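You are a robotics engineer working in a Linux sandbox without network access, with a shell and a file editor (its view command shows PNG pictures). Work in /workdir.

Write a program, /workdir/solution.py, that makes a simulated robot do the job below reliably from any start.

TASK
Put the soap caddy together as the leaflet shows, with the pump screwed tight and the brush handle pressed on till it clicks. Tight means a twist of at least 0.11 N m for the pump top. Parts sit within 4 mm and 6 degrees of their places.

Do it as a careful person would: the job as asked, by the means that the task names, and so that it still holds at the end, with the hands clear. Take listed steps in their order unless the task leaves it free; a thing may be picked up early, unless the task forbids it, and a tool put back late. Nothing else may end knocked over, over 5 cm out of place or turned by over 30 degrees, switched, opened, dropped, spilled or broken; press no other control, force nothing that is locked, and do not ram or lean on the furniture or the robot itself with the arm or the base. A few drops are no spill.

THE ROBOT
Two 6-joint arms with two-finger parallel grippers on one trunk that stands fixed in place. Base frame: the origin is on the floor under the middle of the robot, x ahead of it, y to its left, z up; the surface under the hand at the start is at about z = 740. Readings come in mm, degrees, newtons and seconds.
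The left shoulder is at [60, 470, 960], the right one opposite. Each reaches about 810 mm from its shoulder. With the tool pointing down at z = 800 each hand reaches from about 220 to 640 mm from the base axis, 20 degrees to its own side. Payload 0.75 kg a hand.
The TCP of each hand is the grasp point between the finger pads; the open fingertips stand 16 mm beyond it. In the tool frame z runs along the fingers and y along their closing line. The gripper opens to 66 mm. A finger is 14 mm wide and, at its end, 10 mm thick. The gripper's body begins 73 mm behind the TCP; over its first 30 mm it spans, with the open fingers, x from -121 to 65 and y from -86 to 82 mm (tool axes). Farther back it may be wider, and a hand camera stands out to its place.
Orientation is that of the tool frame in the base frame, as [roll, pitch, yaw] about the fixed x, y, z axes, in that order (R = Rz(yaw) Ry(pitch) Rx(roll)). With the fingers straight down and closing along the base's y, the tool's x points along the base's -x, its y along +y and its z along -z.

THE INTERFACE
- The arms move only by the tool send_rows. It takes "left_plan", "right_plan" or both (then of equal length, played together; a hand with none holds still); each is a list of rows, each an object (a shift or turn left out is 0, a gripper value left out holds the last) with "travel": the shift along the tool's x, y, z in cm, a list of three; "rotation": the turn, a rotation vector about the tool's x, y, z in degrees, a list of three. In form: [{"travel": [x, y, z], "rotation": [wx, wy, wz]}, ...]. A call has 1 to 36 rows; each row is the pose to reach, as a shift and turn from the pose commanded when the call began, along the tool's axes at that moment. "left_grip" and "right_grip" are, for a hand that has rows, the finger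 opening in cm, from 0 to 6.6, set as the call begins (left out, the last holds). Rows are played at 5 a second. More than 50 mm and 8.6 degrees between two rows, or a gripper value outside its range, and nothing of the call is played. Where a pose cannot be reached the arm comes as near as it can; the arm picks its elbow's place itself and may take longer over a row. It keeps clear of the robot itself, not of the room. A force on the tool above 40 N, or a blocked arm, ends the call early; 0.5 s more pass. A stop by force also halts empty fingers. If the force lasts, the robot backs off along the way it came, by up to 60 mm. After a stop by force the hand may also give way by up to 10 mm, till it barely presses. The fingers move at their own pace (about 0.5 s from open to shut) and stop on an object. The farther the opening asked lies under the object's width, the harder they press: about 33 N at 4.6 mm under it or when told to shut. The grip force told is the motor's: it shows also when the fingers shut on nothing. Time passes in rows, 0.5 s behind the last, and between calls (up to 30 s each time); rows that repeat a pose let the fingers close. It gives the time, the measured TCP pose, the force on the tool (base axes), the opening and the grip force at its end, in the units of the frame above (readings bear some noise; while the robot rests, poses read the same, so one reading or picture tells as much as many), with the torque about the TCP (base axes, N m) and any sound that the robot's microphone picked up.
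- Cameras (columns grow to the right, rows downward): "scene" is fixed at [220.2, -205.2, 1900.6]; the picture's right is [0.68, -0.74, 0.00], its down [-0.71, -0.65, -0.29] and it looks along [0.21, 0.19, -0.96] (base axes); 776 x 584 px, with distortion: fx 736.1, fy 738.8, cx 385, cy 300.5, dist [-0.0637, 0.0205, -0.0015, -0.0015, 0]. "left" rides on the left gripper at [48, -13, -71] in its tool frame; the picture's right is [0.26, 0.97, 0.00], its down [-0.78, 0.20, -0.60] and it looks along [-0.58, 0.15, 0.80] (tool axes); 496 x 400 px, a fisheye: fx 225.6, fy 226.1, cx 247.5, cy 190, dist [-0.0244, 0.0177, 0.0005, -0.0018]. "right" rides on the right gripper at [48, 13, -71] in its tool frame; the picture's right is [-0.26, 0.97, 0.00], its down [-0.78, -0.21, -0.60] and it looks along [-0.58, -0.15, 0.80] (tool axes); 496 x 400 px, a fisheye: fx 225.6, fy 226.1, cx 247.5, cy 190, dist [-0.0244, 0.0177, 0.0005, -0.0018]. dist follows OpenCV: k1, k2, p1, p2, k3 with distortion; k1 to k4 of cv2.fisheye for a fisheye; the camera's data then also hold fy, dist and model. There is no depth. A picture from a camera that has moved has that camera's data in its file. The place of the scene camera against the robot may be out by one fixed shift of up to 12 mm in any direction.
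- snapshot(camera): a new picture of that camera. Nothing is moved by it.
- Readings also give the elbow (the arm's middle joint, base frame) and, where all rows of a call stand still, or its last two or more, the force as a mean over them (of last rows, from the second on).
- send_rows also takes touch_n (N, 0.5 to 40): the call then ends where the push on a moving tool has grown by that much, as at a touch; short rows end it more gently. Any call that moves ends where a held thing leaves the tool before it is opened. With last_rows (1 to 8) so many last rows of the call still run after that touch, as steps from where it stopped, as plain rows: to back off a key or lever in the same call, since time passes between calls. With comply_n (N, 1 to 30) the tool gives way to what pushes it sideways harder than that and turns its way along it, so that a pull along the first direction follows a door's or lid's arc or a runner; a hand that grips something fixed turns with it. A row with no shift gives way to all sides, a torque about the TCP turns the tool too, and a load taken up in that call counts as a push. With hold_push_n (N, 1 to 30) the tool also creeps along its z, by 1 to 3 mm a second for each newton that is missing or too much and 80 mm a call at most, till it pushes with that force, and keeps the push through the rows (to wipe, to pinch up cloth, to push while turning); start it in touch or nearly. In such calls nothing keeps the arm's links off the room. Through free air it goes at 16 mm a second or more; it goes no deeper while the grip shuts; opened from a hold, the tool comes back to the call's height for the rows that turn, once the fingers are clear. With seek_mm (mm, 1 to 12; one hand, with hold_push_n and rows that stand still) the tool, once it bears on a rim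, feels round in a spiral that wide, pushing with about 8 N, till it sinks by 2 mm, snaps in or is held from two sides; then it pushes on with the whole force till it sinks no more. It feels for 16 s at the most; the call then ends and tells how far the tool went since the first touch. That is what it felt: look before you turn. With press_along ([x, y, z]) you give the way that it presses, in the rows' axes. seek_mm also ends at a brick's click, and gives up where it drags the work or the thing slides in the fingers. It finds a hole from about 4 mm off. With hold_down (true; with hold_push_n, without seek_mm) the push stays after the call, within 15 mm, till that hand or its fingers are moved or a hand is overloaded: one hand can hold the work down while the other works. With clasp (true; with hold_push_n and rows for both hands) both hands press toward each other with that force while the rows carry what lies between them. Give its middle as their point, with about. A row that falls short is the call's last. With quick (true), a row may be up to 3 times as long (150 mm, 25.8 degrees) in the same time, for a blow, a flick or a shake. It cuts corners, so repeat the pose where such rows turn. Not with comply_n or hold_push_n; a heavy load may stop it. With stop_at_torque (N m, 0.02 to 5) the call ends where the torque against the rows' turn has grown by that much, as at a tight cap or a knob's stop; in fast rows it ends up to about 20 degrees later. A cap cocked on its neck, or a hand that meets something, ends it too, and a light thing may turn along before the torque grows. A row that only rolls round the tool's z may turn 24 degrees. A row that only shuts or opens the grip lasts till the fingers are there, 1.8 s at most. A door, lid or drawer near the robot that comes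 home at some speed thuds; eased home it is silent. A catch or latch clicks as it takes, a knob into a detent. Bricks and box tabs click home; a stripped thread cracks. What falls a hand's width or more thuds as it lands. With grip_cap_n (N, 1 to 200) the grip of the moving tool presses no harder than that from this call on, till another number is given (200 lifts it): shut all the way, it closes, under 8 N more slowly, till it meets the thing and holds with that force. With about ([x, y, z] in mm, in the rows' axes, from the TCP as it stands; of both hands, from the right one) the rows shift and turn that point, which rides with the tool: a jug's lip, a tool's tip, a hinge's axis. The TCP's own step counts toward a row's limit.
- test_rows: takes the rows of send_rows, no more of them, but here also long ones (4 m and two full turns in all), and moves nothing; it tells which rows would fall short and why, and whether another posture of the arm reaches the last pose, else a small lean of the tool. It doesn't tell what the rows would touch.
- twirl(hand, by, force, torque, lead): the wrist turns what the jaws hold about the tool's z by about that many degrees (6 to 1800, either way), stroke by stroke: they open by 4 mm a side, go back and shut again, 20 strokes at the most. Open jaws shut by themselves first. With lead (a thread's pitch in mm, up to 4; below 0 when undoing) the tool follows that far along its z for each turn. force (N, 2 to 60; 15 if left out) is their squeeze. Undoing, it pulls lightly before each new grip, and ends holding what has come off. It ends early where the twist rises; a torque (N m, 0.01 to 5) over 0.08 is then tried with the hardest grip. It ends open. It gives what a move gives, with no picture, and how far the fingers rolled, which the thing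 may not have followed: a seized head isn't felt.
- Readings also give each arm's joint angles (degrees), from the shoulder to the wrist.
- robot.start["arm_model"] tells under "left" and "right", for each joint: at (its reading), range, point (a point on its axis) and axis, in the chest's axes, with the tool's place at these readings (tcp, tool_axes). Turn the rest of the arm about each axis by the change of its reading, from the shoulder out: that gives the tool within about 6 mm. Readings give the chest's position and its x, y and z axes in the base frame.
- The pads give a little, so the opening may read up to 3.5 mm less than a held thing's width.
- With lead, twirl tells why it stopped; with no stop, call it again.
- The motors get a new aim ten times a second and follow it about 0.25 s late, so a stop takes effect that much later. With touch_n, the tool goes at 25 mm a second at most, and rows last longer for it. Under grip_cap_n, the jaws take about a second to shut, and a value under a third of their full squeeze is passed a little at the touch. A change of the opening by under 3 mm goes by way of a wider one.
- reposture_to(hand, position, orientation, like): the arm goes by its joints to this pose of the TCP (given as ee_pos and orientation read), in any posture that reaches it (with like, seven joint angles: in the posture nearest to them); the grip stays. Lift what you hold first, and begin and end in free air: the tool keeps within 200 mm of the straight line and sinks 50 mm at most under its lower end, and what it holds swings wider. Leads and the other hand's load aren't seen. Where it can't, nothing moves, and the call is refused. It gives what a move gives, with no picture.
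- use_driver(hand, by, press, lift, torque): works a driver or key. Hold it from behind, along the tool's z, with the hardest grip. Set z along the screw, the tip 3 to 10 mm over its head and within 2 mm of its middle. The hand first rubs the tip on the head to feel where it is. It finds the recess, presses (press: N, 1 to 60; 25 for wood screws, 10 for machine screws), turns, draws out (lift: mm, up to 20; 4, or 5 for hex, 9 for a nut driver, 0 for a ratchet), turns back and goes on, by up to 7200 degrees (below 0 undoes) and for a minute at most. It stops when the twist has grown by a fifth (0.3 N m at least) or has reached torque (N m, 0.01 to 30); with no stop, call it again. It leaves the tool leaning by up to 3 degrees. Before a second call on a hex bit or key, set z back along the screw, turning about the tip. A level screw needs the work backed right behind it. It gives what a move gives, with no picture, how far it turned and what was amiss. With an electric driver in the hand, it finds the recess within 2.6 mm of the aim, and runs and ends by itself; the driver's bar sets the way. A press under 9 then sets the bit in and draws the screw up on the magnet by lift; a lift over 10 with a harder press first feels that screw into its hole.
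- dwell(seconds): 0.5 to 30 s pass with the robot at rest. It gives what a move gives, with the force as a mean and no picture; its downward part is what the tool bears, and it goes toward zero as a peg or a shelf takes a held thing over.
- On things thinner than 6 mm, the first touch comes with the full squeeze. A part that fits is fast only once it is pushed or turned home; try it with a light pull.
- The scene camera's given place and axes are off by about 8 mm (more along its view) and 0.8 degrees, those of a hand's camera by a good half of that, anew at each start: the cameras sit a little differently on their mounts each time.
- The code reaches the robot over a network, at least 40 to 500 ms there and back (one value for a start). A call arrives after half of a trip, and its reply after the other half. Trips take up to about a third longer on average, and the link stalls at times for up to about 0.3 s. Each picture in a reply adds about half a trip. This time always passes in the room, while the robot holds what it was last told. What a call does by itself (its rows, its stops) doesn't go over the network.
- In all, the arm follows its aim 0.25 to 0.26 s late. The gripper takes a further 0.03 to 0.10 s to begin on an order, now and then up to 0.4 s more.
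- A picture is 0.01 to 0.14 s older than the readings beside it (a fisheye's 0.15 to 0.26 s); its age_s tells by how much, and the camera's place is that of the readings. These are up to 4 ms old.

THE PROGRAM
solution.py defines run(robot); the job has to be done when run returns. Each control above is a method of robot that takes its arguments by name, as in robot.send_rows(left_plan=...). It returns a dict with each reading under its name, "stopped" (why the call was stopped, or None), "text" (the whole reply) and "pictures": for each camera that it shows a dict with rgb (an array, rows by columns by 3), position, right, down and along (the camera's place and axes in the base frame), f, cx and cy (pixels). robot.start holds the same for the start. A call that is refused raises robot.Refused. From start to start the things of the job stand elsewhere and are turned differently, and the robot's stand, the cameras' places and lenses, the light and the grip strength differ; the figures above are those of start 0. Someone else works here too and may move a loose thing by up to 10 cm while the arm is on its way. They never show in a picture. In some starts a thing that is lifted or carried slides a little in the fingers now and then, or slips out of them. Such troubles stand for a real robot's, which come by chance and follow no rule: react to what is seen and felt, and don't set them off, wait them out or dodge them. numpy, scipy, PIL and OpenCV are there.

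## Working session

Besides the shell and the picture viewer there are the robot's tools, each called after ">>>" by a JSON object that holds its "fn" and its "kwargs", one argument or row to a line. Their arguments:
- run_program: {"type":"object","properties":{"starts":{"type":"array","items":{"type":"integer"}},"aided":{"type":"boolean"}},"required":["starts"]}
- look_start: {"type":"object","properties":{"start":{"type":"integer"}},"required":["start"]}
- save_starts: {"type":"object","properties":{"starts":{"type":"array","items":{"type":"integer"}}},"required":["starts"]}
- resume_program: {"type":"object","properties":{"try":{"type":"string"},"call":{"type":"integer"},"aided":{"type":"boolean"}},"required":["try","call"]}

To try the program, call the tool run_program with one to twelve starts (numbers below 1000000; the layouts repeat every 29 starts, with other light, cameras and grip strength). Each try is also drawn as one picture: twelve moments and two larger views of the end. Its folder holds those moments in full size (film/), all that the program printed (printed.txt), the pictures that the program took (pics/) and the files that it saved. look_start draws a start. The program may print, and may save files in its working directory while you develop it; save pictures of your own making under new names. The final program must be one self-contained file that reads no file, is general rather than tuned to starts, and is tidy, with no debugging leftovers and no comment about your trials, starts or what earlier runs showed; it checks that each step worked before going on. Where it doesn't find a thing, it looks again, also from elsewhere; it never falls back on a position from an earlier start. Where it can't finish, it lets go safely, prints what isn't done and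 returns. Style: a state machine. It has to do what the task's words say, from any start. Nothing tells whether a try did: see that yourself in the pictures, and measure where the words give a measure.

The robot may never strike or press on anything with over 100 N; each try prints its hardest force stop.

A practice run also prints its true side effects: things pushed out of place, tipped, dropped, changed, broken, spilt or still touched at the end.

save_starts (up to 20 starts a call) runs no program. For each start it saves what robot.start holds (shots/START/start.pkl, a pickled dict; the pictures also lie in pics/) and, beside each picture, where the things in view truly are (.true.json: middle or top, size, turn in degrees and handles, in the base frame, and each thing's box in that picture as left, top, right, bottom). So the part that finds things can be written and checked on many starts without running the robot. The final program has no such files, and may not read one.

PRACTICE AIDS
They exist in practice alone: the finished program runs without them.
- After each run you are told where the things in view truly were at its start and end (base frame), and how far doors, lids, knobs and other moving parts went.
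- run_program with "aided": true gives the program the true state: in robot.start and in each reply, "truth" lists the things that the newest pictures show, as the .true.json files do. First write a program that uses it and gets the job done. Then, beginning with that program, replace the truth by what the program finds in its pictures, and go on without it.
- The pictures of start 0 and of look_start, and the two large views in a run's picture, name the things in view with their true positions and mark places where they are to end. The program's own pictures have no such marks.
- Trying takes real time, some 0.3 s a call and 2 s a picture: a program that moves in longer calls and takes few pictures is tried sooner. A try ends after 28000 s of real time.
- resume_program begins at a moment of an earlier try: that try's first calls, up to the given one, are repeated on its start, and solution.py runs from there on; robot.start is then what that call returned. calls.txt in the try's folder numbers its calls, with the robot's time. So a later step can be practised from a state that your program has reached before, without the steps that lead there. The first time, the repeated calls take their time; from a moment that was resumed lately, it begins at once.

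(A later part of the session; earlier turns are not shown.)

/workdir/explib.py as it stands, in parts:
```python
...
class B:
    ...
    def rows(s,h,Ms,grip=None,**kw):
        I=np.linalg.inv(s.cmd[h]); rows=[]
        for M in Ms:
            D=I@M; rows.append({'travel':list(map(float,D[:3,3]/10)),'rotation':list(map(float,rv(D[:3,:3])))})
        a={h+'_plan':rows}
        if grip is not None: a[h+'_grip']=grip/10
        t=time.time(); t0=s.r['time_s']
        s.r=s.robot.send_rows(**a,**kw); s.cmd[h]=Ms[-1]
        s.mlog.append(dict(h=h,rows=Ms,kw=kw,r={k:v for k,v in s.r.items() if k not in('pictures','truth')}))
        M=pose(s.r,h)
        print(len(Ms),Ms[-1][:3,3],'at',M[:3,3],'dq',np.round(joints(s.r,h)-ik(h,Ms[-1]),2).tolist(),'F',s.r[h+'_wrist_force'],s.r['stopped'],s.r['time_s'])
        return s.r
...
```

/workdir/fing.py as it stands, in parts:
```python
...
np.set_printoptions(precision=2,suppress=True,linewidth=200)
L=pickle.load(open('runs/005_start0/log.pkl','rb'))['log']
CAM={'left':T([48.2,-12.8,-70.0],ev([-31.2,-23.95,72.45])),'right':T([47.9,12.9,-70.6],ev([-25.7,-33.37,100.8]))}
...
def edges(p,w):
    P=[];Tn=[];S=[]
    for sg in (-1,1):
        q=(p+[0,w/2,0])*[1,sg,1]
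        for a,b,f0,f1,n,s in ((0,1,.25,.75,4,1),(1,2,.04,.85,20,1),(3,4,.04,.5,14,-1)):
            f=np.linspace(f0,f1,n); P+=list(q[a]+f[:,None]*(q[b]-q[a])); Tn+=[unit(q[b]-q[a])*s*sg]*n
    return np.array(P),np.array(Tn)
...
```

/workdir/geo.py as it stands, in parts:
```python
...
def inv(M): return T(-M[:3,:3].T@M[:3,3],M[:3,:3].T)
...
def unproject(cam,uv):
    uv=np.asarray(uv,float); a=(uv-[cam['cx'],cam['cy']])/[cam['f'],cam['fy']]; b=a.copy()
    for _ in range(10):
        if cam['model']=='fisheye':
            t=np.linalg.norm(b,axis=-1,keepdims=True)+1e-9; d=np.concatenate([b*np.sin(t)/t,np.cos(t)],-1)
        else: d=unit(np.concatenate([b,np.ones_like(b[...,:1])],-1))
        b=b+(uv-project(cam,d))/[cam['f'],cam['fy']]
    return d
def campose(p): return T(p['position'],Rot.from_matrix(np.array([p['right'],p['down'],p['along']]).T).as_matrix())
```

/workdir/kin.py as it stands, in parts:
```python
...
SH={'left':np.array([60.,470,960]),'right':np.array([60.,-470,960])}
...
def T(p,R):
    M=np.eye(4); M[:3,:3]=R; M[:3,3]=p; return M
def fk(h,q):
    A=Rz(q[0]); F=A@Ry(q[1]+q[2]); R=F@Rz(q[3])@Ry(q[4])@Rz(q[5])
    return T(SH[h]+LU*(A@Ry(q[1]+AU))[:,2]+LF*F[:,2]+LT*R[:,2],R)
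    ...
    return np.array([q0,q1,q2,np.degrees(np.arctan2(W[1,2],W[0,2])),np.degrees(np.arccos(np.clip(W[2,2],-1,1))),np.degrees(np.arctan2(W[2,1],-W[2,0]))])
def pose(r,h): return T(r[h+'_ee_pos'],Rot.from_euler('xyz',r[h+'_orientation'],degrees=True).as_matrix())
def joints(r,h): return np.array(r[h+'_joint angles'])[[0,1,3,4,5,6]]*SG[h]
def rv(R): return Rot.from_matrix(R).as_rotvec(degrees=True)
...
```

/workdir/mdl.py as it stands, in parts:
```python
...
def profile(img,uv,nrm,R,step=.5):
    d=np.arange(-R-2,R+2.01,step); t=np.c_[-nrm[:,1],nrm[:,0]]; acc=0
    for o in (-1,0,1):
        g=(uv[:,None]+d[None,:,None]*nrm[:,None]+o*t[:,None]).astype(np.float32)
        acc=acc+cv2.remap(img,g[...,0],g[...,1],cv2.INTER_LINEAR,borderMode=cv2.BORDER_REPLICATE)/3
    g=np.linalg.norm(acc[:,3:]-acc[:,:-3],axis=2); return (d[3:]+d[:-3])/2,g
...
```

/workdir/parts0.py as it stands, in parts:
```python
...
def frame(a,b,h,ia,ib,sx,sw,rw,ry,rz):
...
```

View /workdir/v/a.png

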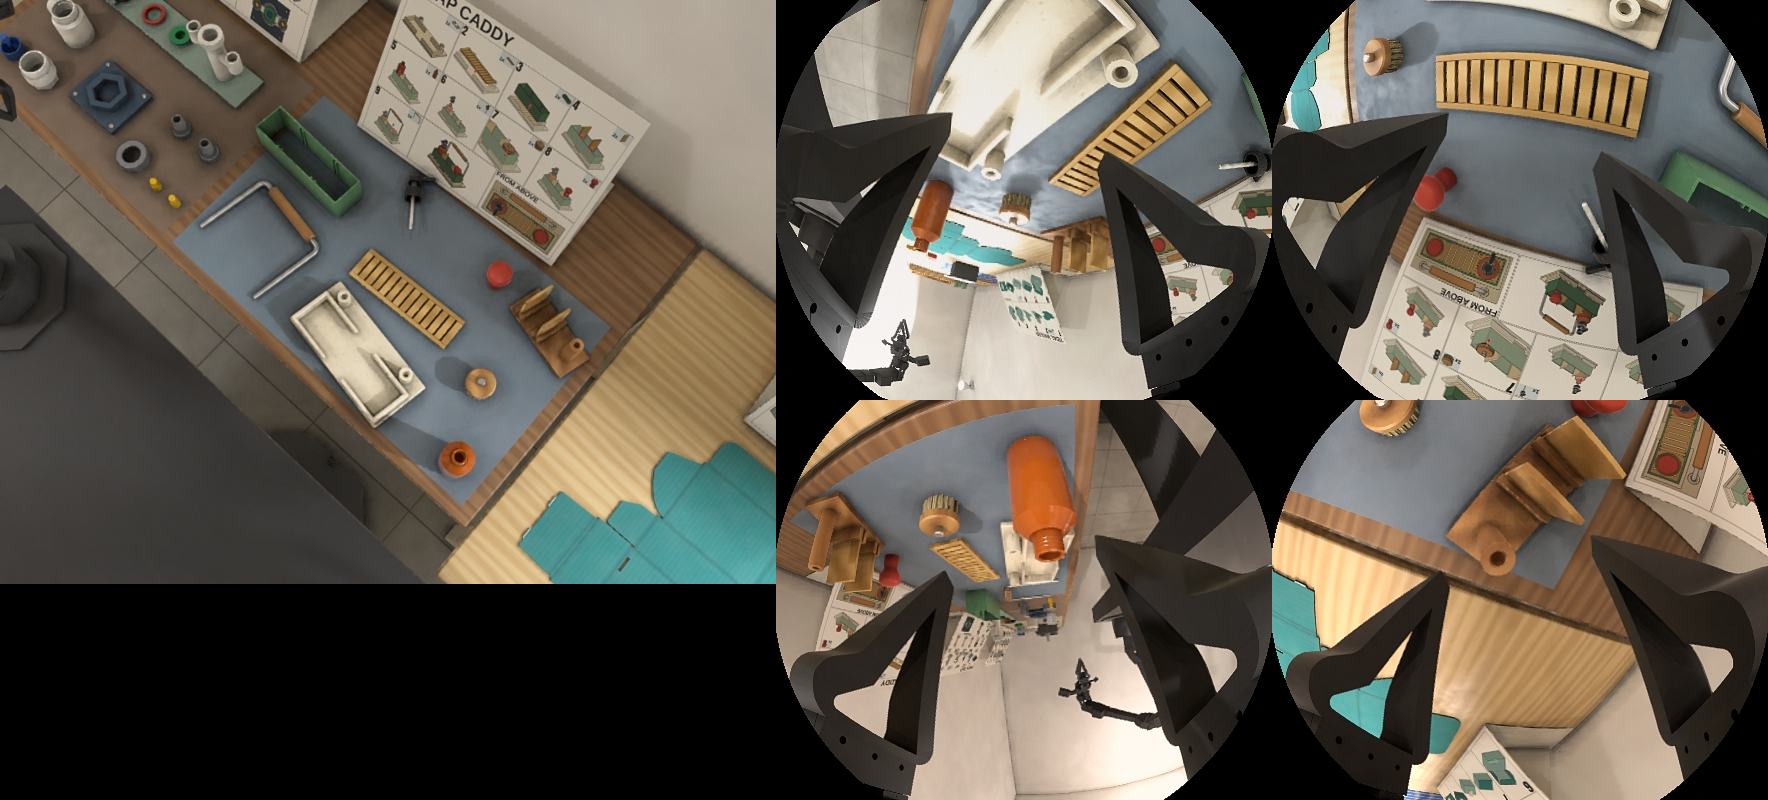

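```bash
cd /workdir; python - <<'E'
import pickle
from geo import *
np.set_printoptions(precision=2,suppress=True,linewidth=200)
L=pickle.load(open('runs/005_start0/log.pkl','rb'))['log']
for h in SH:
    A=[];B=[];Q=[]
    for l in L:
        if l['cam']!=h: continue
        C=campose(l['pic']); P=pose(l['state'],h); F=fk(h,joints(l['state'],h))
        M=inv(P)@C; A.append(np.r_[M[:3,3],rv(M[:3,:3])]); M=inv(F)@C; B.append(np.r_[M[:3,3],rv(M[:3,:3])]); M=inv(F)@P; Q.append(np.r_[M[:3,3],rv(M[:3,:3])])
    for X in (A,B,Q): print(h,np.median(X,0),1.48*np.median(np.abs(X-np.median(X,0)),0))
print(repr(L[9]['pic']['right'].tolist()),L[9]['pic']['position'].tolist(),L[9]['pic']['dist'].tolist())
print(L[9]['state']['text'])
d=pickle.load(open('runs/006_start2/log.pkl','rb'))['mlog']
h=d[5]['h']
for m in d[3:12]:
    o='right' if m['h']=='left' else 'left'
    print(m['r'][o+'_ee_pos'],m['r'][o+'_orientation'],m['r'][o+'_joint angles'],m['r'][o+'_wrist_force'])
E
```

```text
left [ 47.88 -12.64 -70.03 -31.07 -23.96  72.54] [0.17 0.32 0.14 0.04 0.05 0.05]
left [ 47.84 -12.79 -70.07 -31.11 -24.01  72.46] [0.32 0.3  0.36 0.05 0.09 0.05]
left [-0.04 -0.14 -0.1   0.01 -0.06 -0.05] [0.19 0.23 0.41 0.04 0.06 0.07]
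right [ 48.58  12.82 -70.67 -25.6  -33.38 100.91] [0.23 0.21 0.11 0.07 0.04 0.03]
right [ 48.38  12.82 -70.45 -25.62 -33.38 100.93] [0.1  0.24 0.2  0.08 0.05 0.04]
right [-0.17  0.01  0.2  -0.02 -0.02  0.01] [0.29 0.2  0.29 0.05 0.06 0.04]
[0.9114, 0.4019, -0.0877] [345.1, 118.0, 897.7] [-0.0244, 0.0177, 0.0005, -0.0018]
time_s: 33.0
left_ee_pos: [369.7, 51.5, 849.1]
left_orientation: [179.8, 20.5, 99.9]
left_wrist_force: [0.5, -0.1, 1.6]
left_mean force: [0.21, -0.32, 1.34]
left_moment: [0.07, 0.05, -0.05]
left_gripper_width: 66.2
left_grip_force: 0.0
left_joint angles: [49.7, 29.9, 0.0, 91.0, 15.0, 42.2, -40.1]
left_elbow: [185.5, 319.9, 1190.1]
right_ee_pos: [326.2, -717.5, 1052.4]
right_orientation: [179.1, -1.3, 179.9]
right_wrist_force: [0.4, -0.5, 0.5]
right_mean force: [-0.1, -0.03, 0.14]
right_moment: [-0.01, 0.02, 0.02]
right_gripper_width: 65.9
right_grip_force: 0.1
right_joint angles: [-42.8, 1.8, 0.0, 89.3, -0.3, 90.5, -42.7]
right_elbow: [111.4, -516.9, 1255.1]
left joints allow a turn about the tool's z of: [130.0, -210.0]
chest position: [0.1, 0.2, 960.1]
chest axes: [[1.0, 0.0, 0.0], [0.0, 1.0, 0.0], [0.0, 0.0, 1.0]]
[335.8, -704.4, 1009.6] [178.9, -1.3, 179.9] [-40.4, 2.4, 0.0, 96.9, 0.0, 82.5, -40.3] [0.0, -0.9, -1.4]
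[335.8, -704.4, 1009.6] [178.9, -1.3, 179.9] [-40.4, 2.4, 0.0, 96.9, 0.0, 82.5, -40.3] [-0.4, -0.4, 0.4]
[335.8, -704.4, 1009.6] [178.9, -1.3, 179.9] [-40.4, 2.4, 0.0, 96.9, 0.0, 82.5, -40.3] [0.5, -0.4, -0.2]
[335.8, -704.4, 1009.6] [178.9, -1.3, 179.9] [-40.4, 2.4, 0.0, 96.9, 0.0, 82.5, -40.3] [0.4, -1.4, -0.1]
[335.8, -704.4, 1009.6] [178.9, -1.3, 179.9] [-40.4, 2.4, 0.0, 96.9, 0.0, 82.5, -40.3] [0.0, -0.1, 0.2]
[335.7, -704.4, 1009.6] [178.9, -1.3, 179.9] [-40.4, 2.4, 0.0, 96.9, 0.0, 82.5, -40.3] [-0.5, -0.6, 0.0]
[335.7, -704.4, 1009.6] [178.9, -1.3, 179.9] [-40.4, 2.4, 0.0, 96.9, 0.0, 82.5, -40.3] [0.8, 0.5, 1.4]
[335.7, -704.4, 1009.6] [178.9, -1.3, 179.9] [-40.4, 2.4, 0.0, 96.9, 0.0, 82.5, -40.3] [0.3, -0.3, -0.6]
[335.7, -704.4, 1009.6] [178.9, -1.3, 179.9] [-40.4, 2.3, 0.0, 96.9, 0.0, 82.5, -40.3] [0.8, -1.1, 0.2]
```

```bash
cd /workdir; mkdir -p src; python - <<'E'
import pickle,numpy as np
np.set_printoptions(precision=2,suppress=True,linewidth=200)
Cs,W,DIM,K=pickle.load(open('ba4.pkl','rb'))
for k,v in DIM.items(): print(k,{a:round(float(b),2) for a,b in v.items()})
print(type(Cs),list(Cs.keys()) if isinstance(Cs,dict) else len(Cs)); 
from kin import *
for k,v in W.items(): print(k,v[:3,3],rv(v[:3,:3]))
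E
python - <<'E'
import pickle,cv2,numpy as np
L=pickle.load(open('/workdir/runs/005_start0/log.pkl','rb'))['log']
ims=[]
for i in range(7,29):
    ims.append(cv2.putText(cv2.resize(L[i]['pic']['rgb'][...,::-1],(248,200),interpolation=cv2.INTER_AREA),str(i),(3,16),0,.6,(0,255,255),2))
for i in range(37,51):
    ims.append(cv2.putText(cv2.resize(L[i]['pic']['rgb'][...,::-1],(248,200),interpolation=cv2.INTER_AREA),str(i),(3,16),0,.6,(0,255,255),2))
cv2.imwrite('/workdir/v/a.png',np.vstack([np.hstack(ims[i:i+6]) for i in range(0,36,6)]))
E
```

```text
dish {'pt': 8.09, 'x0': -113.0, 'x1': 113.0, 'y0': -52.0, 'y1': 52.0, 'cy': -13.88, 'ix': 101.16, 'iy': 30.24, 'ox': 108.18, 'oy': 35.51, 'wz': 26.9, 'ch': 2.0, 'cz': 26.67, 'gap': 23.34, 'sx': 80.21, 'sy': 37.23, 'sr': 10.44, 'sz': 36.0, 'hr': 5.5, 'hz': 34.0, 'cr': 6.24}
grid {'a': 100.09, 'b': 28.78, 'h': 8.0, 'rail': 23.0, 'pitch': 17.45, 'gap': 1.82, 'sh': 8.01}
frame {'a': 100.0, 'b': 28.92, 'h': 60.0, 'ia': 97.57, 'ib': 26.24, 'sx': 41.13, 'sw': 3.25, 'rw': 5.7, 'ry': 22.83, 'rz': 59.14}
part {'t': 2.5, 'w': 25.5, 'h': 74.0}
stand {'a': 70.15, 'b': 29.89, 't': 7.63, 'px': 46.31, 'pr': 10.44, 'pz': 82.0, 'hr': 4.54, 's1': -50.09, 's2': -4.98, 'bw': 9.76, 'bz': 25.93, 'bb': 27.88}
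bottle {'r': 24.24, 'z1': 83.21, 'r2': 12.72, 'z2': 93.74, 'nr': 10.78, 'h': 110.0, 'hr': 8.02}
head {'r': 23.8, 'z0': 21.06, 'z1': 30.21, 'sr': 4.54, 'h': 42.0, 'br': 21.0}
handle {'r0': 13.54, 'r1': 13.58, 'r2': 12.86, 'r3': 12.11, 'r4': 15.3, 'r5': 19.42, 'r6': 19.71, 'r7': 19.88, 'r8': 15.76, 'r9': 9.2}
rail {'x': 80.2, 'r': 3.57, 'gr': 9.03, 'gx': 56.12, 'z': 135.46, 'bend': 12.02, 'z0': 0.0}
pump {'tr': 2.49, 'cr': 14.74, 'c0': 57.4, 'c1': 74.99, 'sr': 4.63, 'h0': 89.85, 'h1': 100.28, 'hr': 10.59, 'ny': -35.27, 'nw': 3.68, 'n0': 94.1, 'n1': 100.19, 'z0': 0.0, 'ir': 12.0}
<class 'dict'> [7, 8, 9, 10, 11, 12, 13, 14, 15, 16, 17, 18, 19, 20, 21, 22, 23, 24, 25, 26, 27, 28, 37, 38, 39, 40, 41, 42, 43, 44, 45, 46, 47, 48, 49, 50]
dish [365.     6.   740.07] [   0.09    0.01 -100.  ]
grid [487.77   7.76 739.89] [  0.05  -0.   -87.66]
frame [551.96 288.86 740.  ] [ -0.01   0.02 -93.89]
frame0 [548.84 247.68 740.01] [ -0.01  -0.01 -94.53]
stand [ 598.44 -204.22  740.02] [   0.01    0.02 -105.42]
bottle [ 338.5  -223.78  740.01] [ 0.02 -0.01  0.01]
head [ 456.49 -175.36  740.  ] [ 0.   -0.01 -0.  ]
handle [609.43 -84.32 740.01] [ 0.   -0.02 -0.01]
rail [333.62 276.18 746.23] [-63.24  75.83 -77.59]
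pump [578.01  79.6  766.72] [-35.63  93.89  23.65]
```

View /workdir/v/a.png

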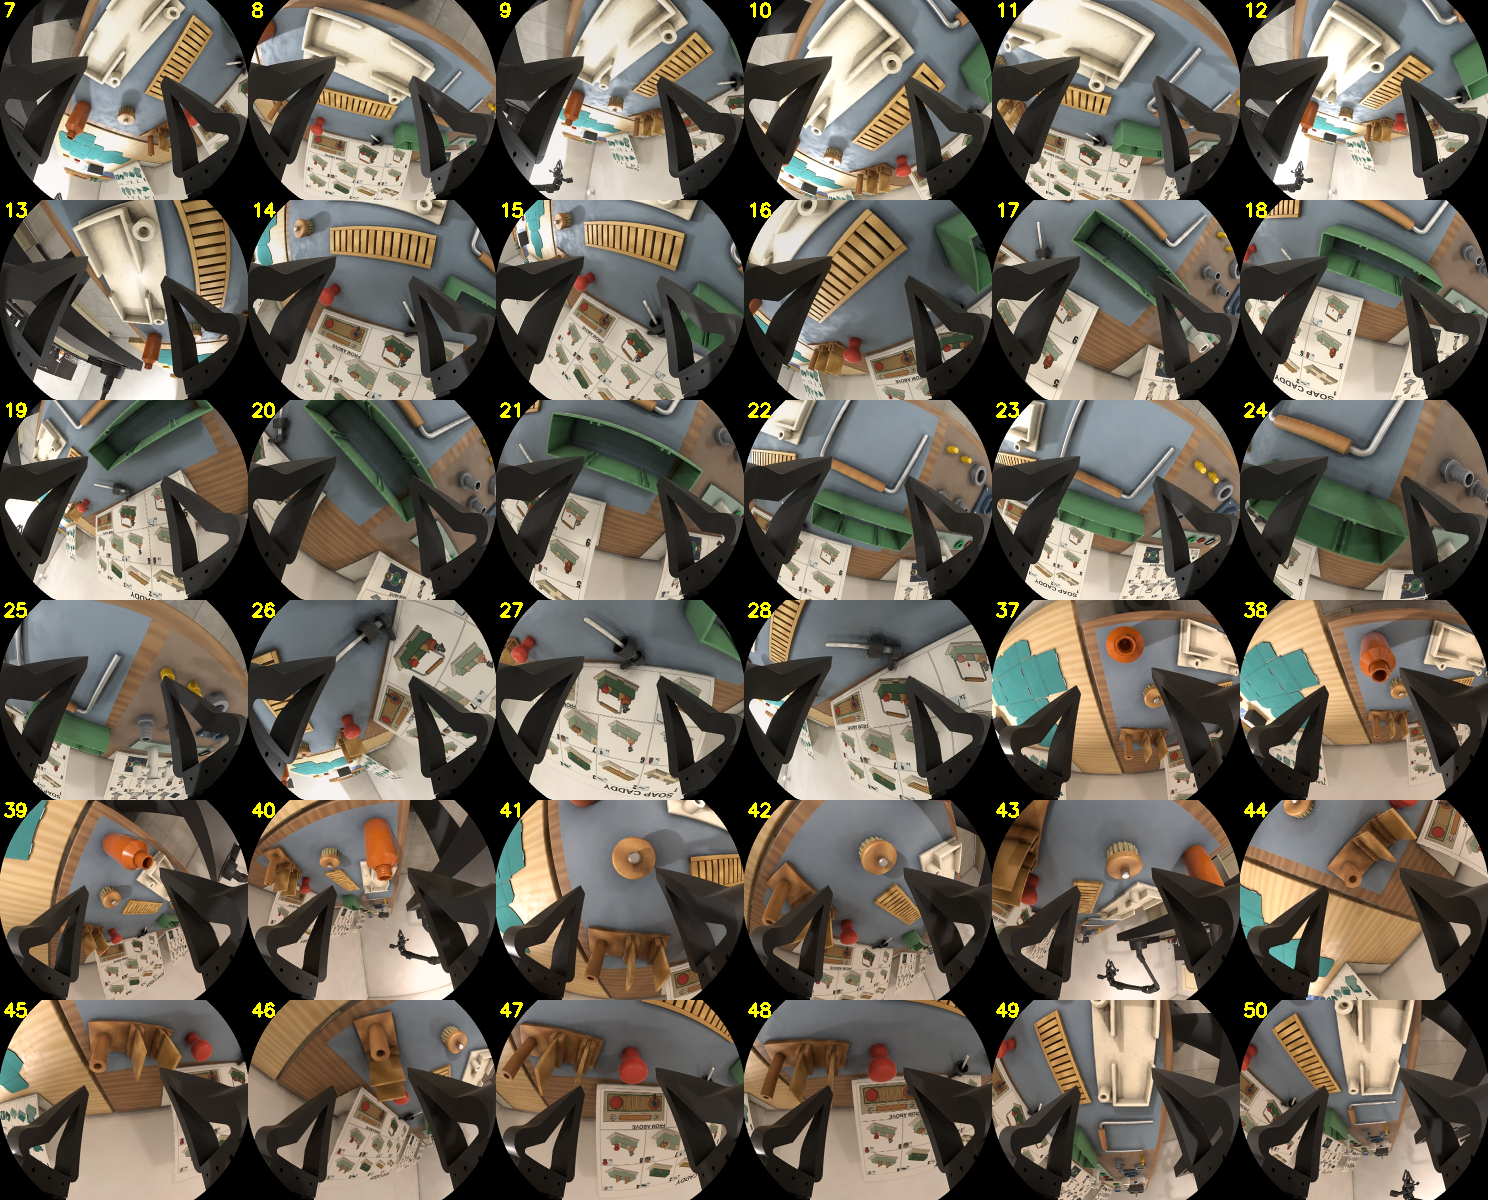

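```bash
cd /workdir/src; cat > a_geo.py <<'E'
"""Assembles the soap caddy with two arms.

One estimate (World) holds the pose of every part and the errors of the arms and cameras; each picture
refines it by fitting the parts' edges. The job itself is the state machine in Job.
Lengths are in mm, angles in degrees, poses are 4 x 4 matrices.
"""
import itertools

import cv2
import numpy as np
from scipy.ndimage import gaussian_filter1d
from scipy.spatial import ConvexHull
from scipy.spatial.transform import Rotation

TABLE = 740.0
HANDS = ("left", "right")
I3, I4 = np.eye(3), np.eye(4)
UP = np.array([0.0, 0.0, 1.0])
DOWN = np.diag([-1.0, 1.0, -1.0])


# ---------------------------------------------------------------- geometry

def rot(axis, angle):
    c, s = np.cos(np.radians(angle)), np.sin(np.radians(angle))
    i, j = (axis + 1) % 3, (axis + 2) % 3
    R = np.eye(3)
    R[i, i], R[i, j], R[j, i], R[j, j] = c, -s, s, c
    return R


def rot_x(angle):
    return rot(0, angle)


def rot_y(angle):
    return rot(1, angle)


def rot_z(angle):
    return rot(2, angle)


def from_vector(w):
    return cv2.Rodrigues(np.radians(np.asarray(w, float)))[0]


def to_vector(R):
    return Rotation.from_matrix(R).as_rotvec(degrees=True)


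def pose(p=(0, 0, 0), R=I3):
    M = np.eye(4)
    M[:3, :3], M[:3, 3] = R, p
    return M


def inv(M):
    return pose(-M[:3, :3].T @ M[:3, 3], M[:3, :3].T)


def apply(M, P):
    return np.asarray(P, float) @ M[:3, :3].T + M[:3, 3]


def nudge(d):
    """The pose of a shift and a rotation vector (six numbers)."""
    return pose(d[:3], from_vector(d[3:]))


def between(A, B):
    """The six numbers that lead from pose A to pose B, in A's axes."""
    D = inv(A) @ B
    return np.r_[D[:3, 3], to_vector(D[:3, :3])]


def shifted(M, v):
    return pose(M[:3, 3] + v, M[:3, :3])


def norm(v):
    return np.linalg.norm(v, axis=-1)


def unit(v):
    return v / (norm(v)[..., None] + 1e-12)


def angle_of(a, b):
    return np.degrees(np.arccos(np.clip(unit(a) @ unit(b), -1, 1)))


def heading(v):
    return np.degrees(np.arctan2(v[1], v[0]))


def wrapped(angle, period=360):
    return (angle + period / 2) % period - period / 2


def aligning(a, b):
    """The shortest rotation that takes direction a to direction b."""
    return from_vector(unit(np.cross(a, b)) * angle_of(a, b))


def project(cam, P):
    """Pixels of points given in the camera's frame."""
    x, y, z, k = P[..., 0], P[..., 1], P[..., 2], cam["dist"]
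    if cam["model"] == "fisheye":
        r = np.hypot(x, y) + 1e-9
        t = np.arctan2(r, z)
        s = t * (1 + t**2 * (k[0] + t**2 * (k[1] + t**2 * (k[2] + t**2 * k[3])))) / r
        u, v = x * s, y * s
    else:
        x, y = x / z, y / z
        r2 = x * x + y * y
        s = 1 + r2 * (k[0] + r2 * (k[1] + r2 * k[4]))
        u = x * s + 2 * k[2] * x * y + k[3] * (r2 + 2 * x * x)
        v = y * s + k[2] * (r2 + 2 * y * y) + 2 * k[3] * x * y
    return np.stack([cam["f"] * u + cam["cx"], cam["fy"] * v + cam["cy"]], -1)


# ---------------------------------------------------------------- the arms' kinematics

SHOULDER = {"left": np.array([60.0, 470.0, 960.0]), "right": np.array([60.0, -470.0, 960.0])}
JOINT_SIGN = {"left": np.array([-1.0, 1, 1, -1, 1, -1]), "right": np.ones(6)}
UPPER, UPPER_BEND, FOREARM, HAND = 305.85, 11.227, 300.0, 199.7
JOINT_MIN = np.array([-170.0, -100, 25, -168, -100, -166])
JOINT_MAX = np.array([170.0, 68, 168, 168, 122, 166])


def arm_links(hand, q):
    """The elbow, the wrist and the tool's pose at joint angles q."""
    base = rot_z(q[0])
    fore = base @ rot_y(q[1] + q[2])
    R = fore @ rot_z(q[3]) @ rot_y(q[4]) @ rot_z(q[5])
    elbow = SHOULDER[hand] + UPPER * (base @ rot_y(q[1] + UPPER_BEND))[:, 2]
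    wrist = elbow + FOREARM * fore[:, 2]
    return elbow, wrist, pose(wrist + HAND * R[:, 2], R)


def forward(hand, q):
    return arm_links(hand, q)[2]


def inverse(hand, M, near=None):
    """Joint angles for a tool pose, with the wrist in the posture nearest to near; None if too far."""
    w = M[:3, 3] - HAND * M[:3, 2] - SHOULDER[hand]
    d = norm(w)
    if not 40 < d < UPPER + FOREARM - 0.01:
        return None
    bend = np.degrees(np.arccos((d * d - UPPER**2 - FOREARM**2) / (2 * UPPER * FOREARM)))
    lift = np.degrees(np.arccos((UPPER**2 + d * d - FOREARM**2) / (2 * UPPER * d)))
    q = [heading(w), np.degrees(np.arccos(w[2] / d)) - lift - UPPER_BEND, bend + UPPER_BEND]
    W = (rot_z(q[0]) @ rot_y(q[1] + q[2])).T @ M[:3, :3]
    wrist = np.array([heading(W[:, 2]), np.degrees(np.arccos(np.clip(W[2, 2], -1, 1))), heading(W[2] * [-1, 1, 0])])
    if near is not None:
        options = [near[3:] + wrapped(v - near[3:]) for v in (wrist, wrist * [1, -1, 1] + [180, 0, 180])]
        wrist = min(options, key=lambda v: norm(v - near[3:]))
    return np.r_[q, wrist]

E
cat > b_shape.py <<'E'
from a_geo import *
# ---------------------------------------------------------------- shapes

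GROUND, CREAM, BAMBOO, GREEN, BROWN, ORANGE, RED, WOOD, BRISTLE, STEEL, BLACK, WHITE, ROBOT = range(13)


class Shape:
    """A thing as convex solids, with the edges that a camera can find on it."""

    def __init__(self):
        self.solids, self.edges, self.outlines = [], [], []

    def solid(self, material, corners):
        corners = np.array(corners, float)
        planes = ConvexHull(corners).equations
        planes = planes[np.unique(np.round(planes, 3), axis=0, return_index=True)[1]]
        middle = (corners.min(0) + corners.max(0)) / 2
        self.solids.append((material, corners, planes, middle, norm(corners - middle).max()))

    def line(self, a, b, step=5.0):
        a, b = np.array(a, float), np.array(b, float)
        n = max(1, round(norm(b - a) / step))
        self.edges += [np.r_[a + (i + 0.5) / n * (b - a), (b - a) / n] for i in range(n)]

    def box(self, material, a, b, step=5.0):
        corners = np.array(list(itertools.product(*zip(a, b))), float)
        self.solid(material, corners)
        for i, bit in itertools.product(range(8), (1, 2, 4)):
            if step and not i & bit:
                self.line(corners[i], corners[i | bit], step)

    def circle(self, r, z, M=I4):
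        n = int(12 + 0.8 * r)
        for a in np.arange(n) * 2 * np.pi / n:
            along = np.array([-np.sin(a), np.cos(a), 0]) * 2 * np.pi * r / n
            self.edges.append(np.r_[apply(M, [r * np.cos(a), r * np.sin(a), z]), M[:3, :3] @ along])

    def turned(self, material, profile, M=I4, step=4.0):
        """A convex body of revolution about M's z through the profile's (radius, height) pairs."""
        a = np.arange(20) * np.pi / 10
        self.solid(material, apply(M, np.vstack([np.c_[r * np.cos(a), r * np.sin(a), z + 0 * a] for r, z in profile])))
        for (r0, z0), (r1, z1) in zip(profile, profile[1:]):
            length = np.hypot(r1 - r0, z1 - z0)
            n = max(1, round(length / step)) if step else 0
            for f in (np.arange(n) + 0.5) / max(n, 1):
                self.outlines.append(np.r_[M[:3].T.ravel(), r0 + f * (r1 - r0), z0 + f * (z1 - z0), (r1 - r0) / (z1 - z0), length / n])

    def done(self):
        self.edges, self.outlines = np.reshape(self.edges, (-1, 6)), np.reshape(self.outlines, (-1, 16))
        self.corners = np.vstack([s[1] for s in self.solids])
        self.middle = (self.corners.min(0) + self.corners.max(0)) / 2
        self.radius = norm(self.corners - self.middle).max()
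        return self

    def samples(self, eye):
        """Edge points, each with the stretch of edge it stands for, and the round outlines as seen from eye."""
        points, stretches = [self.edges[:, :3]], [self.edges[:, 3:]]
        axes, origin = self.outlines[:, :9].reshape(-1, 3, 3), self.outlines[:, 9:12]
        r, z, slope, length = self.outlines[:, 12:].T
        c = np.einsum("nij,nj->ni", axes, eye - origin)
        cos = (r - slope * (z - c[:, 2])) / (np.hypot(c[:, 0], c[:, 1]) + 1e-9)
        there = np.abs(cos) < 0.97
        for side in (-1, 1):
            a = np.arctan2(c[:, 1], c[:, 0]) + side * np.arccos(np.clip(cos, -1, 1))
            point = np.c_[r * np.cos(a), r * np.sin(a), z]
            along = unit(np.c_[slope * np.cos(a), slope * np.sin(a), 1 + 0 * a]) * length[:, None]
            points.append((np.einsum("nij,ni->nj", axes, point) + origin)[there])
            stretches.append(np.einsum("nij,ni->nj", axes, along)[there])
        return np.vstack(points), np.vstack(stretches)

    def cast(self, eye, rays):
        """How far unit rays from eye go till they meet the shape, and the material there."""
        far, what = np.full(len(rays), np.inf), np.zeros(len(rays), int)
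        for material, _, planes, middle, radius in self.solids:
            v = middle - eye
            k = np.flatnonzero(v @ v - np.maximum(rays @ v, 0) ** 2 < radius**2)
            rate = rays[k] @ planes[:, :3].T
            t = -(planes[:, :3] @ eye + planes[:, 3]) / np.where(rate == 0, 1e-12, rate)
            enter, leave = np.where(rate < 0, t, 0).max(1), np.where(rate >= 0, t, np.inf).min(1)
            hit = (enter < leave) & (enter < far[k])
            far[k[hit]], what[k[hit]] = enter[hit], material
        return far, what

    def gap(self, points):
        """A lower bound of the points' distance from the shape, below zero inside."""
        return np.min([(points @ s[2][:, :3].T + s[2][:, 3]).max(1) for s in self.solids], axis=0)


SIDES = (-1, 1)
CELL_Y, DISH_FLOOR, SOCKET_X, SOCKET_Y, SOCKET_TOP = -13.9, 8.0, 80.2, 37.2, 36.0
SLOT_X, CELL_X, RAIL_BAR = 41.1, 70.6, 135.2


def dish_shape():
    s = Shape()
    s.box(CREAM, (-113, -52, 0), (113, 52, DISH_FLOOR))
    for u in SIDES:
        s.box(CREAM, (u * 101.2, CELL_Y - 35.5, 8), (u * 108.1, CELL_Y + 35.5, 26.9), 0)
        for x, y in ((101.2, 30.2), (108.1, 35.5)):
            s.line((u * x, CELL_Y - y, 26.9), (u * x, CELL_Y + y, 26.9))
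            for v in SIDES:
                s.line((u * 23.3, CELL_Y + v * y, 26.9), (u * x, CELL_Y + v * y, 26.9))
                s.line((u * 23.3, CELL_Y + v * y, 8), (u * 23.3, CELL_Y + v * y, 26.9))
        for v in SIDES:
            s.box(CREAM, (u * 23.3, CELL_Y + v * 30.2, 8), (u * 108.1, CELL_Y + v * 35.5, 26.9), 0)
        socket = pose((u * SOCKET_X, SOCKET_Y, 0))
        s.turned(CREAM, [(10.4, 8), (10.4, SOCKET_TOP)], socket)
        s.circle(10.4, SOCKET_TOP, socket)
        s.circle(6.2, SOCKET_TOP, socket)
    return s.done()


def grid_shape():
    s = Shape()
    s.box(BAMBOO, (-100, -28.9, 0), (100, 28.9, 8))
    for i, u in itertools.product(range(-5, 6), SIDES):
        s.line((i * 17.4 + u * 1.9, -20, 8), (i * 17.4 + u * 1.9, 20, 8), 14)
    return s.done()


def frame_shape():
    s = Shape()
    for u in SIDES:
        s.box(GREEN, (-100, u * 26.3, 0), (100, u * 28.9, 60), 0)
        s.box(GREEN, (u * 97.5, -28.9, 0), (u * 100, 28.9, 60), 0)
        for z, (x, y) in itertools.product((0, 60), ((100, 28.9), (97.5, 26.3))):
            s.line((-x, u * y, z), (x, u * y, z))
            s.line((u * x, -y, z), (u * x, y, z))
        for v in SIDES:
            s.line((u * 100, v * 28.9, 0), (u * 100, v * 28.9, 60))
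            for w in SIDES:
                s.box(GREEN, (u * SLOT_X + w * 3.3, v * 22.8, 0), (u * SLOT_X + w * 5.7, v * 26.3, 59.2), 0)
                s.line((u * SLOT_X + w * 3.3, v * 22.8, 59.2), (u * SLOT_X + w * 3.3, v * 26.3, 59.2))
    return s.done()


def partition_shape():
    s = Shape()
    s.box(BAMBOO, (-2.5, -25.5, 0), (2.5, 25.5, 74), 4)
    return s.done()


STAND_SLOTS = (pose((-50.1, 0, 8)), pose((-5.0, 0, 8)))


def stand_shape():
    s = Shape()
    s.box(BROWN, (-70, -30, 0), (70, 30, 7.7))
    post = pose((46.3, 0, 0))
    s.turned(BROWN, [(10.5, 7.7), (10.5, 82)], post)
    s.circle(10.5, 82, post)
    s.circle(4.6, 82, post)
    for slot, u in itertools.product(STAND_SLOTS, SIDES):
        s.box(BROWN, (slot[0, 3] + u * 3.3, -28, 7.7), (slot[0, 3] + u * 9.8, 28, 26), 0)
        s.line((slot[0, 3] + u * 9.8, -28, 26), (slot[0, 3] + u * 9.8, 28, 26))
    return s.done()


def bottle_shape():
    s = Shape()
    s.turned(ORANGE, [(24.3, 0), (24.3, 83), (12.6, 93.6)])
    s.turned(ORANGE, [(10.8, 93.6), (10.8, 110)])
    for r, z in ((24.3, 0), (24.3, 83), (10.8, 110), (8.3, 110)):
        s.circle(r, z)
    return s.done()


def head_shape():
    s = Shape()
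    s.turned(BRISTLE, [(20.5, 0), (20.5, 21)], step=0)
    s.turned(WOOD, [(23.85, 21), (23.85, 30.1)])
    s.turned(STEEL, [(4.6, 30.1), (4.6, 42)])
    for r, z in ((23.85, 21), (23.85, 30.1), (4.6, 42)):
        s.circle(r, z)
    return s.done()


def handle_shape():
    s = Shape()
    s.turned(RED, [(13.5, 0), (13.5, 8), (12.9, 16), (12.1, 23)])
    s.turned(RED, [(12.1, 23), (15.3, 30), (19.4, 36), (19.8, 42), (19.8, 48), (15.8, 53), (9.2, 55)], step=2)
    s.circle(13.5, 0)
    return s.done()


def rail_shape():
    s = Shape()
    bar = pose((0, 0, RAIL_BAR), rot_y(90))
    s.turned(WOOD, [(9, -56), (9, 56)], bar)
    for u in SIDES:
        leg = pose((u * SOCKET_X, 0, 0))
        s.turned(STEEL, [(3.8, 0), (3.8, RAIL_BAR - 12)], leg)
        s.turned(STEEL, [(3.8, u * 56), (3.8, u * 68)], bar)
        s.turned(STEEL, [(4, -9), (4, 9)], pose((u * 75.5, 0, RAIL_BAR - 4.7), rot_y(-45 * u)), 0)
        s.circle(3.8, 0, leg)
        s.circle(9, u * 56, bar)
    return s.done()


def pump_shape():
    s = Shape()
    s.turned(WHITE, [(2.5, 0), (2.5, 57.4)])
    s.turned(BLACK, [(14.75, 57.4), (14.75, 75)])
    s.turned(STEEL, [(4.6, 75), (4.6, 89.9)])
    s.turned(BLACK, [(10.6, 89.9), (10.6, 100.3)])
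    s.box(BLACK, (-3.7, -35.3, 94), (3.7, -10, 100.3), 4)
    for r, z in ((2.5, 0), (14.75, 57.4), (14.75, 75), (10.6, 89.9), (10.6, 100.3)):
        s.circle(r, z)
    return s.done()


SHAPES = {"dish": dish_shape(), "grid": grid_shape(), "frame": frame_shape(), "stand": stand_shape(),
          "partition 1": partition_shape(), "partition 2": partition_shape(), "bottle": bottle_shape(),
          "head": head_shape(), "handle": handle_shape(), "rail": rail_shape(), "pump": pump_shape()}

E
cd ..; cat > dv.py <<'E'
import sys,pickle,json,time
sys.path.insert(0,'/workdir/src')
from b_shape import *
np.set_printoptions(precision=2,suppress=True,linewidth=200)
NAME={'bamboo grid':'grid','brush handle':'handle','brush head':'head','caddy frame':'frame','cloth rail':'rail','drip dish':'dish','parts stand':'stand','pump top':'pump','soap bottle':'bottle','bamboo partition':'partition'}
def campose(p): return pose(p['position'],Rotation.from_matrix(np.array([p['right'],p['down'],p['along']]).T).as_matrix())
def things(s):
    seen={}
    for c in ['scene','left','right']:
        for t in json.load(open(f'/workdir/shots/{s}/pics/000_{c}.true.json'))['things']:
            if t['name'] in NAME and 'size' in t: seen[(t['name'],tuple(t['centre']))]=t
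    return list(seen.values())
def start(s): return pickle.load(open(f'/workdir/shots/{s}/start.pkl','rb'))
E
python - <<'E'
from dv import *
for s in range(29):
    for t in things(s):
        if t['name'] in('pump top',): print(s,{k:v for k,v in t.items() if k not in ('name','size','box','box_px')})
for t in things(0):
    if t['name']=='cloth rail': print(t)
Cs,W,DIM,K=pickle.load(open('ba4.pkl','rb'))
for n in('rail','pump'): print(W[n], apply(W[n],SHAPES[n].middle))
E
```

```text
0 {'centre': [624.0, 100.0, 759.0], 'yaw': -119.0, 'tilt': 99, 'foot_top_z': [735.0, 784.0]}
1 {'centre': [435.0, 24.0, 764.0], 'yaw': 151.0, 'tilt': 99, 'foot_top_z': [737.0, 791.0]}
2 {'centre': [665.0, -159.0, 756.0], 'yaw': -159.0, 'tilt': 99, 'foot_top_z': [730.0, 783.0]}
3 {'centre': [662.0, -218.0, 756.0], 'yaw': 45.0, 'tilt': 99, 'foot_top_z': [730.0, 783.0]}
4 {'centre': [524.0, 2.0, 764.0], 'yaw': -26.0, 'tilt': 99, 'foot_top_z': [737.0, 791.0]}
5 {'centre': [716.0, -287.0, 756.0], 'yaw': 170.0, 'tilt': 99, 'foot_top_z': [730.0, 783.0]}
6 {'centre': [534.0, 90.0, 763.0], 'yaw': -80.0, 'tilt': 99, 'foot_top_z': [731.0, 794.0]}
7 {'centre': [430.0, -213.0, 756.0], 'yaw': -119.0, 'tilt': 99, 'foot_top_z': [730.0, 783.0]}
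8 {'centre': [410.0, 10.0, 756.0], 'yaw': -38.0, 'tilt': 99, 'foot_top_z': [730.0, 783.0]}
9 {'centre': [386.0, -126.0, 756.0], 'yaw': 60.0, 'tilt': 99, 'foot_top_z': [730.0, 783.0]}
10 {'centre': [546.0, 38.0, 752.0], 'yaw': -52.0, 'tilt': 83, 'foot_top_z': [726.0, 778.0]}
11 {'centre': [615.0, 22.0, 756.0], 'yaw': -136.0, 'tilt': 99, 'foot_top_z': [730.0, 783.0]}
12 {'centre': [467.0, -277.0, 756.0], 'yaw': -131.0, 'tilt': 99, 'foot_top_z': [730.0, 783.0]}
13 {'centre': [596.0, -146.0, 756.0], 'yaw': 136.0, 'tilt': 99, 'foot_top_z': [730.0, 783.0]}
14 {'centre': [609.0, -359.0, 756.0], 'yaw': 119.0, 'tilt': 99, 'foot_top_z': [730.0, 783.0]}
15 {'centre': [627.0, -329.0, 757.0], 'yaw': 92.0, 'tilt': 99, 'foot_top_z': [730.0, 784.0]}
16 {'centre': [482.0, -81.0, 756.0], 'yaw': -100.0, 'tilt': 99, 'foot_top_z': [730.0, 783.0]}
17 {'centre': [513.0, 35.0, 756.0], 'yaw': 94.0, 'tilt': 99, 'foot_top_z': [730.0, 783.0]}
18 {'centre': [549.0, -99.0, 764.0], 'yaw': -136.0, 'tilt': 99, 'foot_top_z': [736.0, 792.0]}
19 {'centre': [520.0, 151.0, 764.0], 'yaw': 55.0, 'tilt': 99, 'foot_top_z': [738.0, 791.0]}
20 {'centre': [582.0, -260.0, 756.0], 'yaw': -82.0, 'tilt': 99, 'foot_top_z': [730.0, 783.0]}
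21 {'centre': [471.0, -250.0, 756.0], 'yaw': 86.0, 'tilt': 99, 'foot_top_z': [730.0, 783.0]}
22 {'centre': [429.0, -32.0, 756.0], 'yaw': 46.0, 'tilt': 99, 'foot_top_z': [730.0, 783.0]}
23 {'centre': [607.0, -249.0, 756.0], 'yaw': 65.0, 'tilt': 99, 'foot_top_z': [730.0, 783.0]}
24 {'centre': [559.0, -198.0, 756.0], 'yaw': -49.0, 'tilt': 99, 'foot_top_z': [730.0, 783.0]}
25 {'centre': [527.0, 76.0, 752.0], 'yaw': -87.0, 'tilt': 83, 'foot_top_z': [726.0, 778.0]}
26 {'centre': [497.0, 174.0, 752.0], 'yaw': -9.0, 'tilt': 83, 'foot_top_z': [726.0, 777.0]}
27 {'centre': [361.0, -317.0, 756.0], 'yaw': -101.0, 'tilt': 99, 'foot_top_z': [730.0, 783.0]}
28 {'centre': [706.0, -270.0, 749.0], 'yaw': -150.0, 'tilt': 83, 'foot_top_z': [720.0, 779.0]}
{'name': 'cloth rail', 'centre': [406.0, 262.0, 747.0], 'size': [168.0, 18.0, 144.0], 'yaw': -100.0, 'tilt': 88, 'foot_top_z': [735.0, 758.0]}
[[ -0.18   0.02   0.98 333.62]
 [ -0.98  -0.01  -0.18 276.18]
 [  0.    -1.     0.02 746.23]
 [  0.     0.     0.     1.  ]] [404.52 263.16 747.82]
[[ -0.08  -0.61   0.79 578.01]
 [ -0.16   0.79   0.59  79.6 ]
 [ -0.98  -0.08  -0.16 766.72]
 [  0.     0.     0.     1.  ]] [623.83 101.21 759.34]
```

```bash
cd /workdir; cat > cstat.py <<'E'
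from dv import *
from geo import unproject
from scipy.optimize import minimize
def placed(s):
    out=[]
    for t in things(s):
        n=NAME[t['name']]
        if n=='pump': continue
        sh=SHAPES['partition 1' if n=='partition' else n]; R=rot_z(t['yaw'])
        if n=='rail': R=R@rot_x(-88)
        out.append((n,sh,pose(np.array(t['centre'])-R@sh.middle,R)))
    return out
def render(pic,C,items,step=1):
    H,W=pic['rgb'].shape[:2]; uv=np.stack(np.meshgrid(np.arange(0,W,step),np.arange(0,H,step)),-1).astype(float); d=unproject(pic,uv.reshape(-1,2))@C[:3,:3].T
    far=np.full(len(d),np.inf); what=np.zeros(len(d),int); who=np.full(len(d),-1)
    for i,(n,sh,M) in enumerate(items):
        f,w=sh.cast(apply(inv(M),C[:3,3]),d@M[:3,:3]); k=f<far; far[k]=f[k]; what[k]=w[k]; who[k]=i
    g=C[:3,3]+d*((740-C[2,3])/d[:,2])[:,None]
    return what.reshape(uv.shape[:2]),who.reshape(uv.shape[:2]),g.reshape(*uv.shape[:2],3)
if __name__=='__main__':
  out={}; 
  for s in range(40):
    d=start(s); pic=d['pictures']['scene']; C=campose(pic); items=placed(s)
    what,who,g=render(pic,C,items)
    rgb=pic['rgb'].astype(np.float32); L=np.log(rgb+4); warm=np.tanh(3*(np.maximum(L[...,0],L[...,1])-L[...,2]-.1))*(rgb.max(2)>60)
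    m=(what>0).astype(np.float32); t=m-cv2.GaussianBlur(m,(0,0),5)
    best=None
    for a in np.arange(-1.5,1.6,.5):
      for sc in (.985,1,1.015):
        cen=np.argwhere(m).mean(0)[::-1]
        A=cv2.getRotationMatrix2D(tuple(cen),a,sc); tt=cv2.warpAffine(t,A,m.shape[::-1])
        r=cv2.matchTemplate(cv2.copyMakeBorder(warm,35,35,35,35,cv2.BORDER_CONSTANT),tt,cv2.TM_CCORR); _,v,_,loc=cv2.minMaxLoc(r)
        if best is None or v>best[0]: A[:,2]+=np.array(loc)-35; best=(v,A)
    A=best[1]; what=cv2.warpAffine(what.astype(np.uint8),A,m.shape[::-1],flags=cv2.INTER_NEAREST); g=cv2.warpAffine(g.astype(np.float32),A,m.shape[::-1])
    what[(what==0)&~((g[...,0]>300)&(g[...,0]<600)&(np.abs(g[...,1])<250))]=99
    out[s]={k:pic['rgb'][cv2.erode((what==k).astype(np.uint8),np.ones((3,3)))>0] for k in range(10)}
  pickle.dump(out,open('cstat.pkl','wb'))
E
python cstat.py; python - <<'E'
from dv import *
out=pickle.load(open('cstat.pkl','rb'))
names='GROUND CREAM BAMBOO GREEN BROWN ORANGE RED WOOD BRISTLE STEEL'.split()
def feat(p): L=np.log(p.astype(float)+4); return np.c_[L[:,0]-L[:,1],L[:,1]-L[:,2],L.max(1)]
ref={s:np.median(feat(out[s][0]),0) for s in out}
print('mat',np.mean(list(ref.values()),0),np.std(list(ref.values()),0),np.min(list(ref.values()),0),np.max(list(ref.values()),0))
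for k in range(10):
    med=np.array([np.median(feat(out[s][k]),0) for s in out if len(out[s][k])>20]); rel=np.array([np.median(feat(out[s][k]),0)-ref[s] for s in out if len(out[s][k])>20])
    if len(med): print(names[k],len(med),'abs',np.median(med,0),1.48*np.median(abs(med-np.median(med,0)),0),'rel',np.median(rel,0),1.48*np.median(abs(rel-np.median(rel,0)),0))
im=np.zeros((40*12,10*60,3),np.uint8)
for s in out:
    for k in range(10):
        p=out[s][k]
        if len(p)>20:
            p=p[np.argsort(p.sum(1,dtype=int))]; im[s*12:s*12+11,k*60:k*60+58]=p[np.linspace(0,len(p)-1,58).astype(int)][None]
cv2.imwrite('v/a.png',im[...,::-1])
E
```

```text
mat [-0.08 -0.04  4.77] [0.03 0.03 0.13] [-0.13 -0.1   4.41] [0.   0.03 4.98]
GROUND 40 abs [-0.08 -0.05  4.79] [0.03 0.04 0.14] rel [0. 0. 0.] [0. 0. 0.]
CREAM 40 abs [0.04 0.13 5.36] [0.03 0.03 0.15] rel [0.12 0.17 0.59] [0.01 0.02 0.15]
BAMBOO 40 abs [0.22 0.48 5.07] [0.04 0.05 0.13] rel [0.31 0.52 0.3 ] [0.02 0.04 0.13]
GREEN 40 abs [-0.32  0.31  4.54] [0.06 0.04 0.16] rel [-0.25  0.36 -0.22] [0.03 0.02 0.17]
BROWN 29 abs [0.34 0.47 4.58] [0.04 0.06 0.16] rel [ 0.42  0.53 -0.18] [0.02 0.02 0.17]
ORANGE 40 abs [0.57 0.51 4.99] [0.04 0.16 0.14] rel [0.64 0.53 0.21] [0.06 0.15 0.14]
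RED 40 abs [0.86 0.21 5.26] [0.04 0.04 0.17] rel [0.93 0.24 0.47] [0.04 0.02 0.17]
WOOD 40 abs [0.27 0.4  5.08] [0.05 0.08 0.18] rel [0.36 0.46 0.32] [0.03 0.04 0.15]
BRISTLE 1 abs [0.1  0.32 5.08] [0. 0. 0.] rel [0.18 0.37 0.16] [0. 0. 0.]
STEEL 40 abs [0.02 0.03 4.98] [0.03 0.03 0.36] rel [0.1  0.08 0.2 ] [0.01 0.01 0.25]
```

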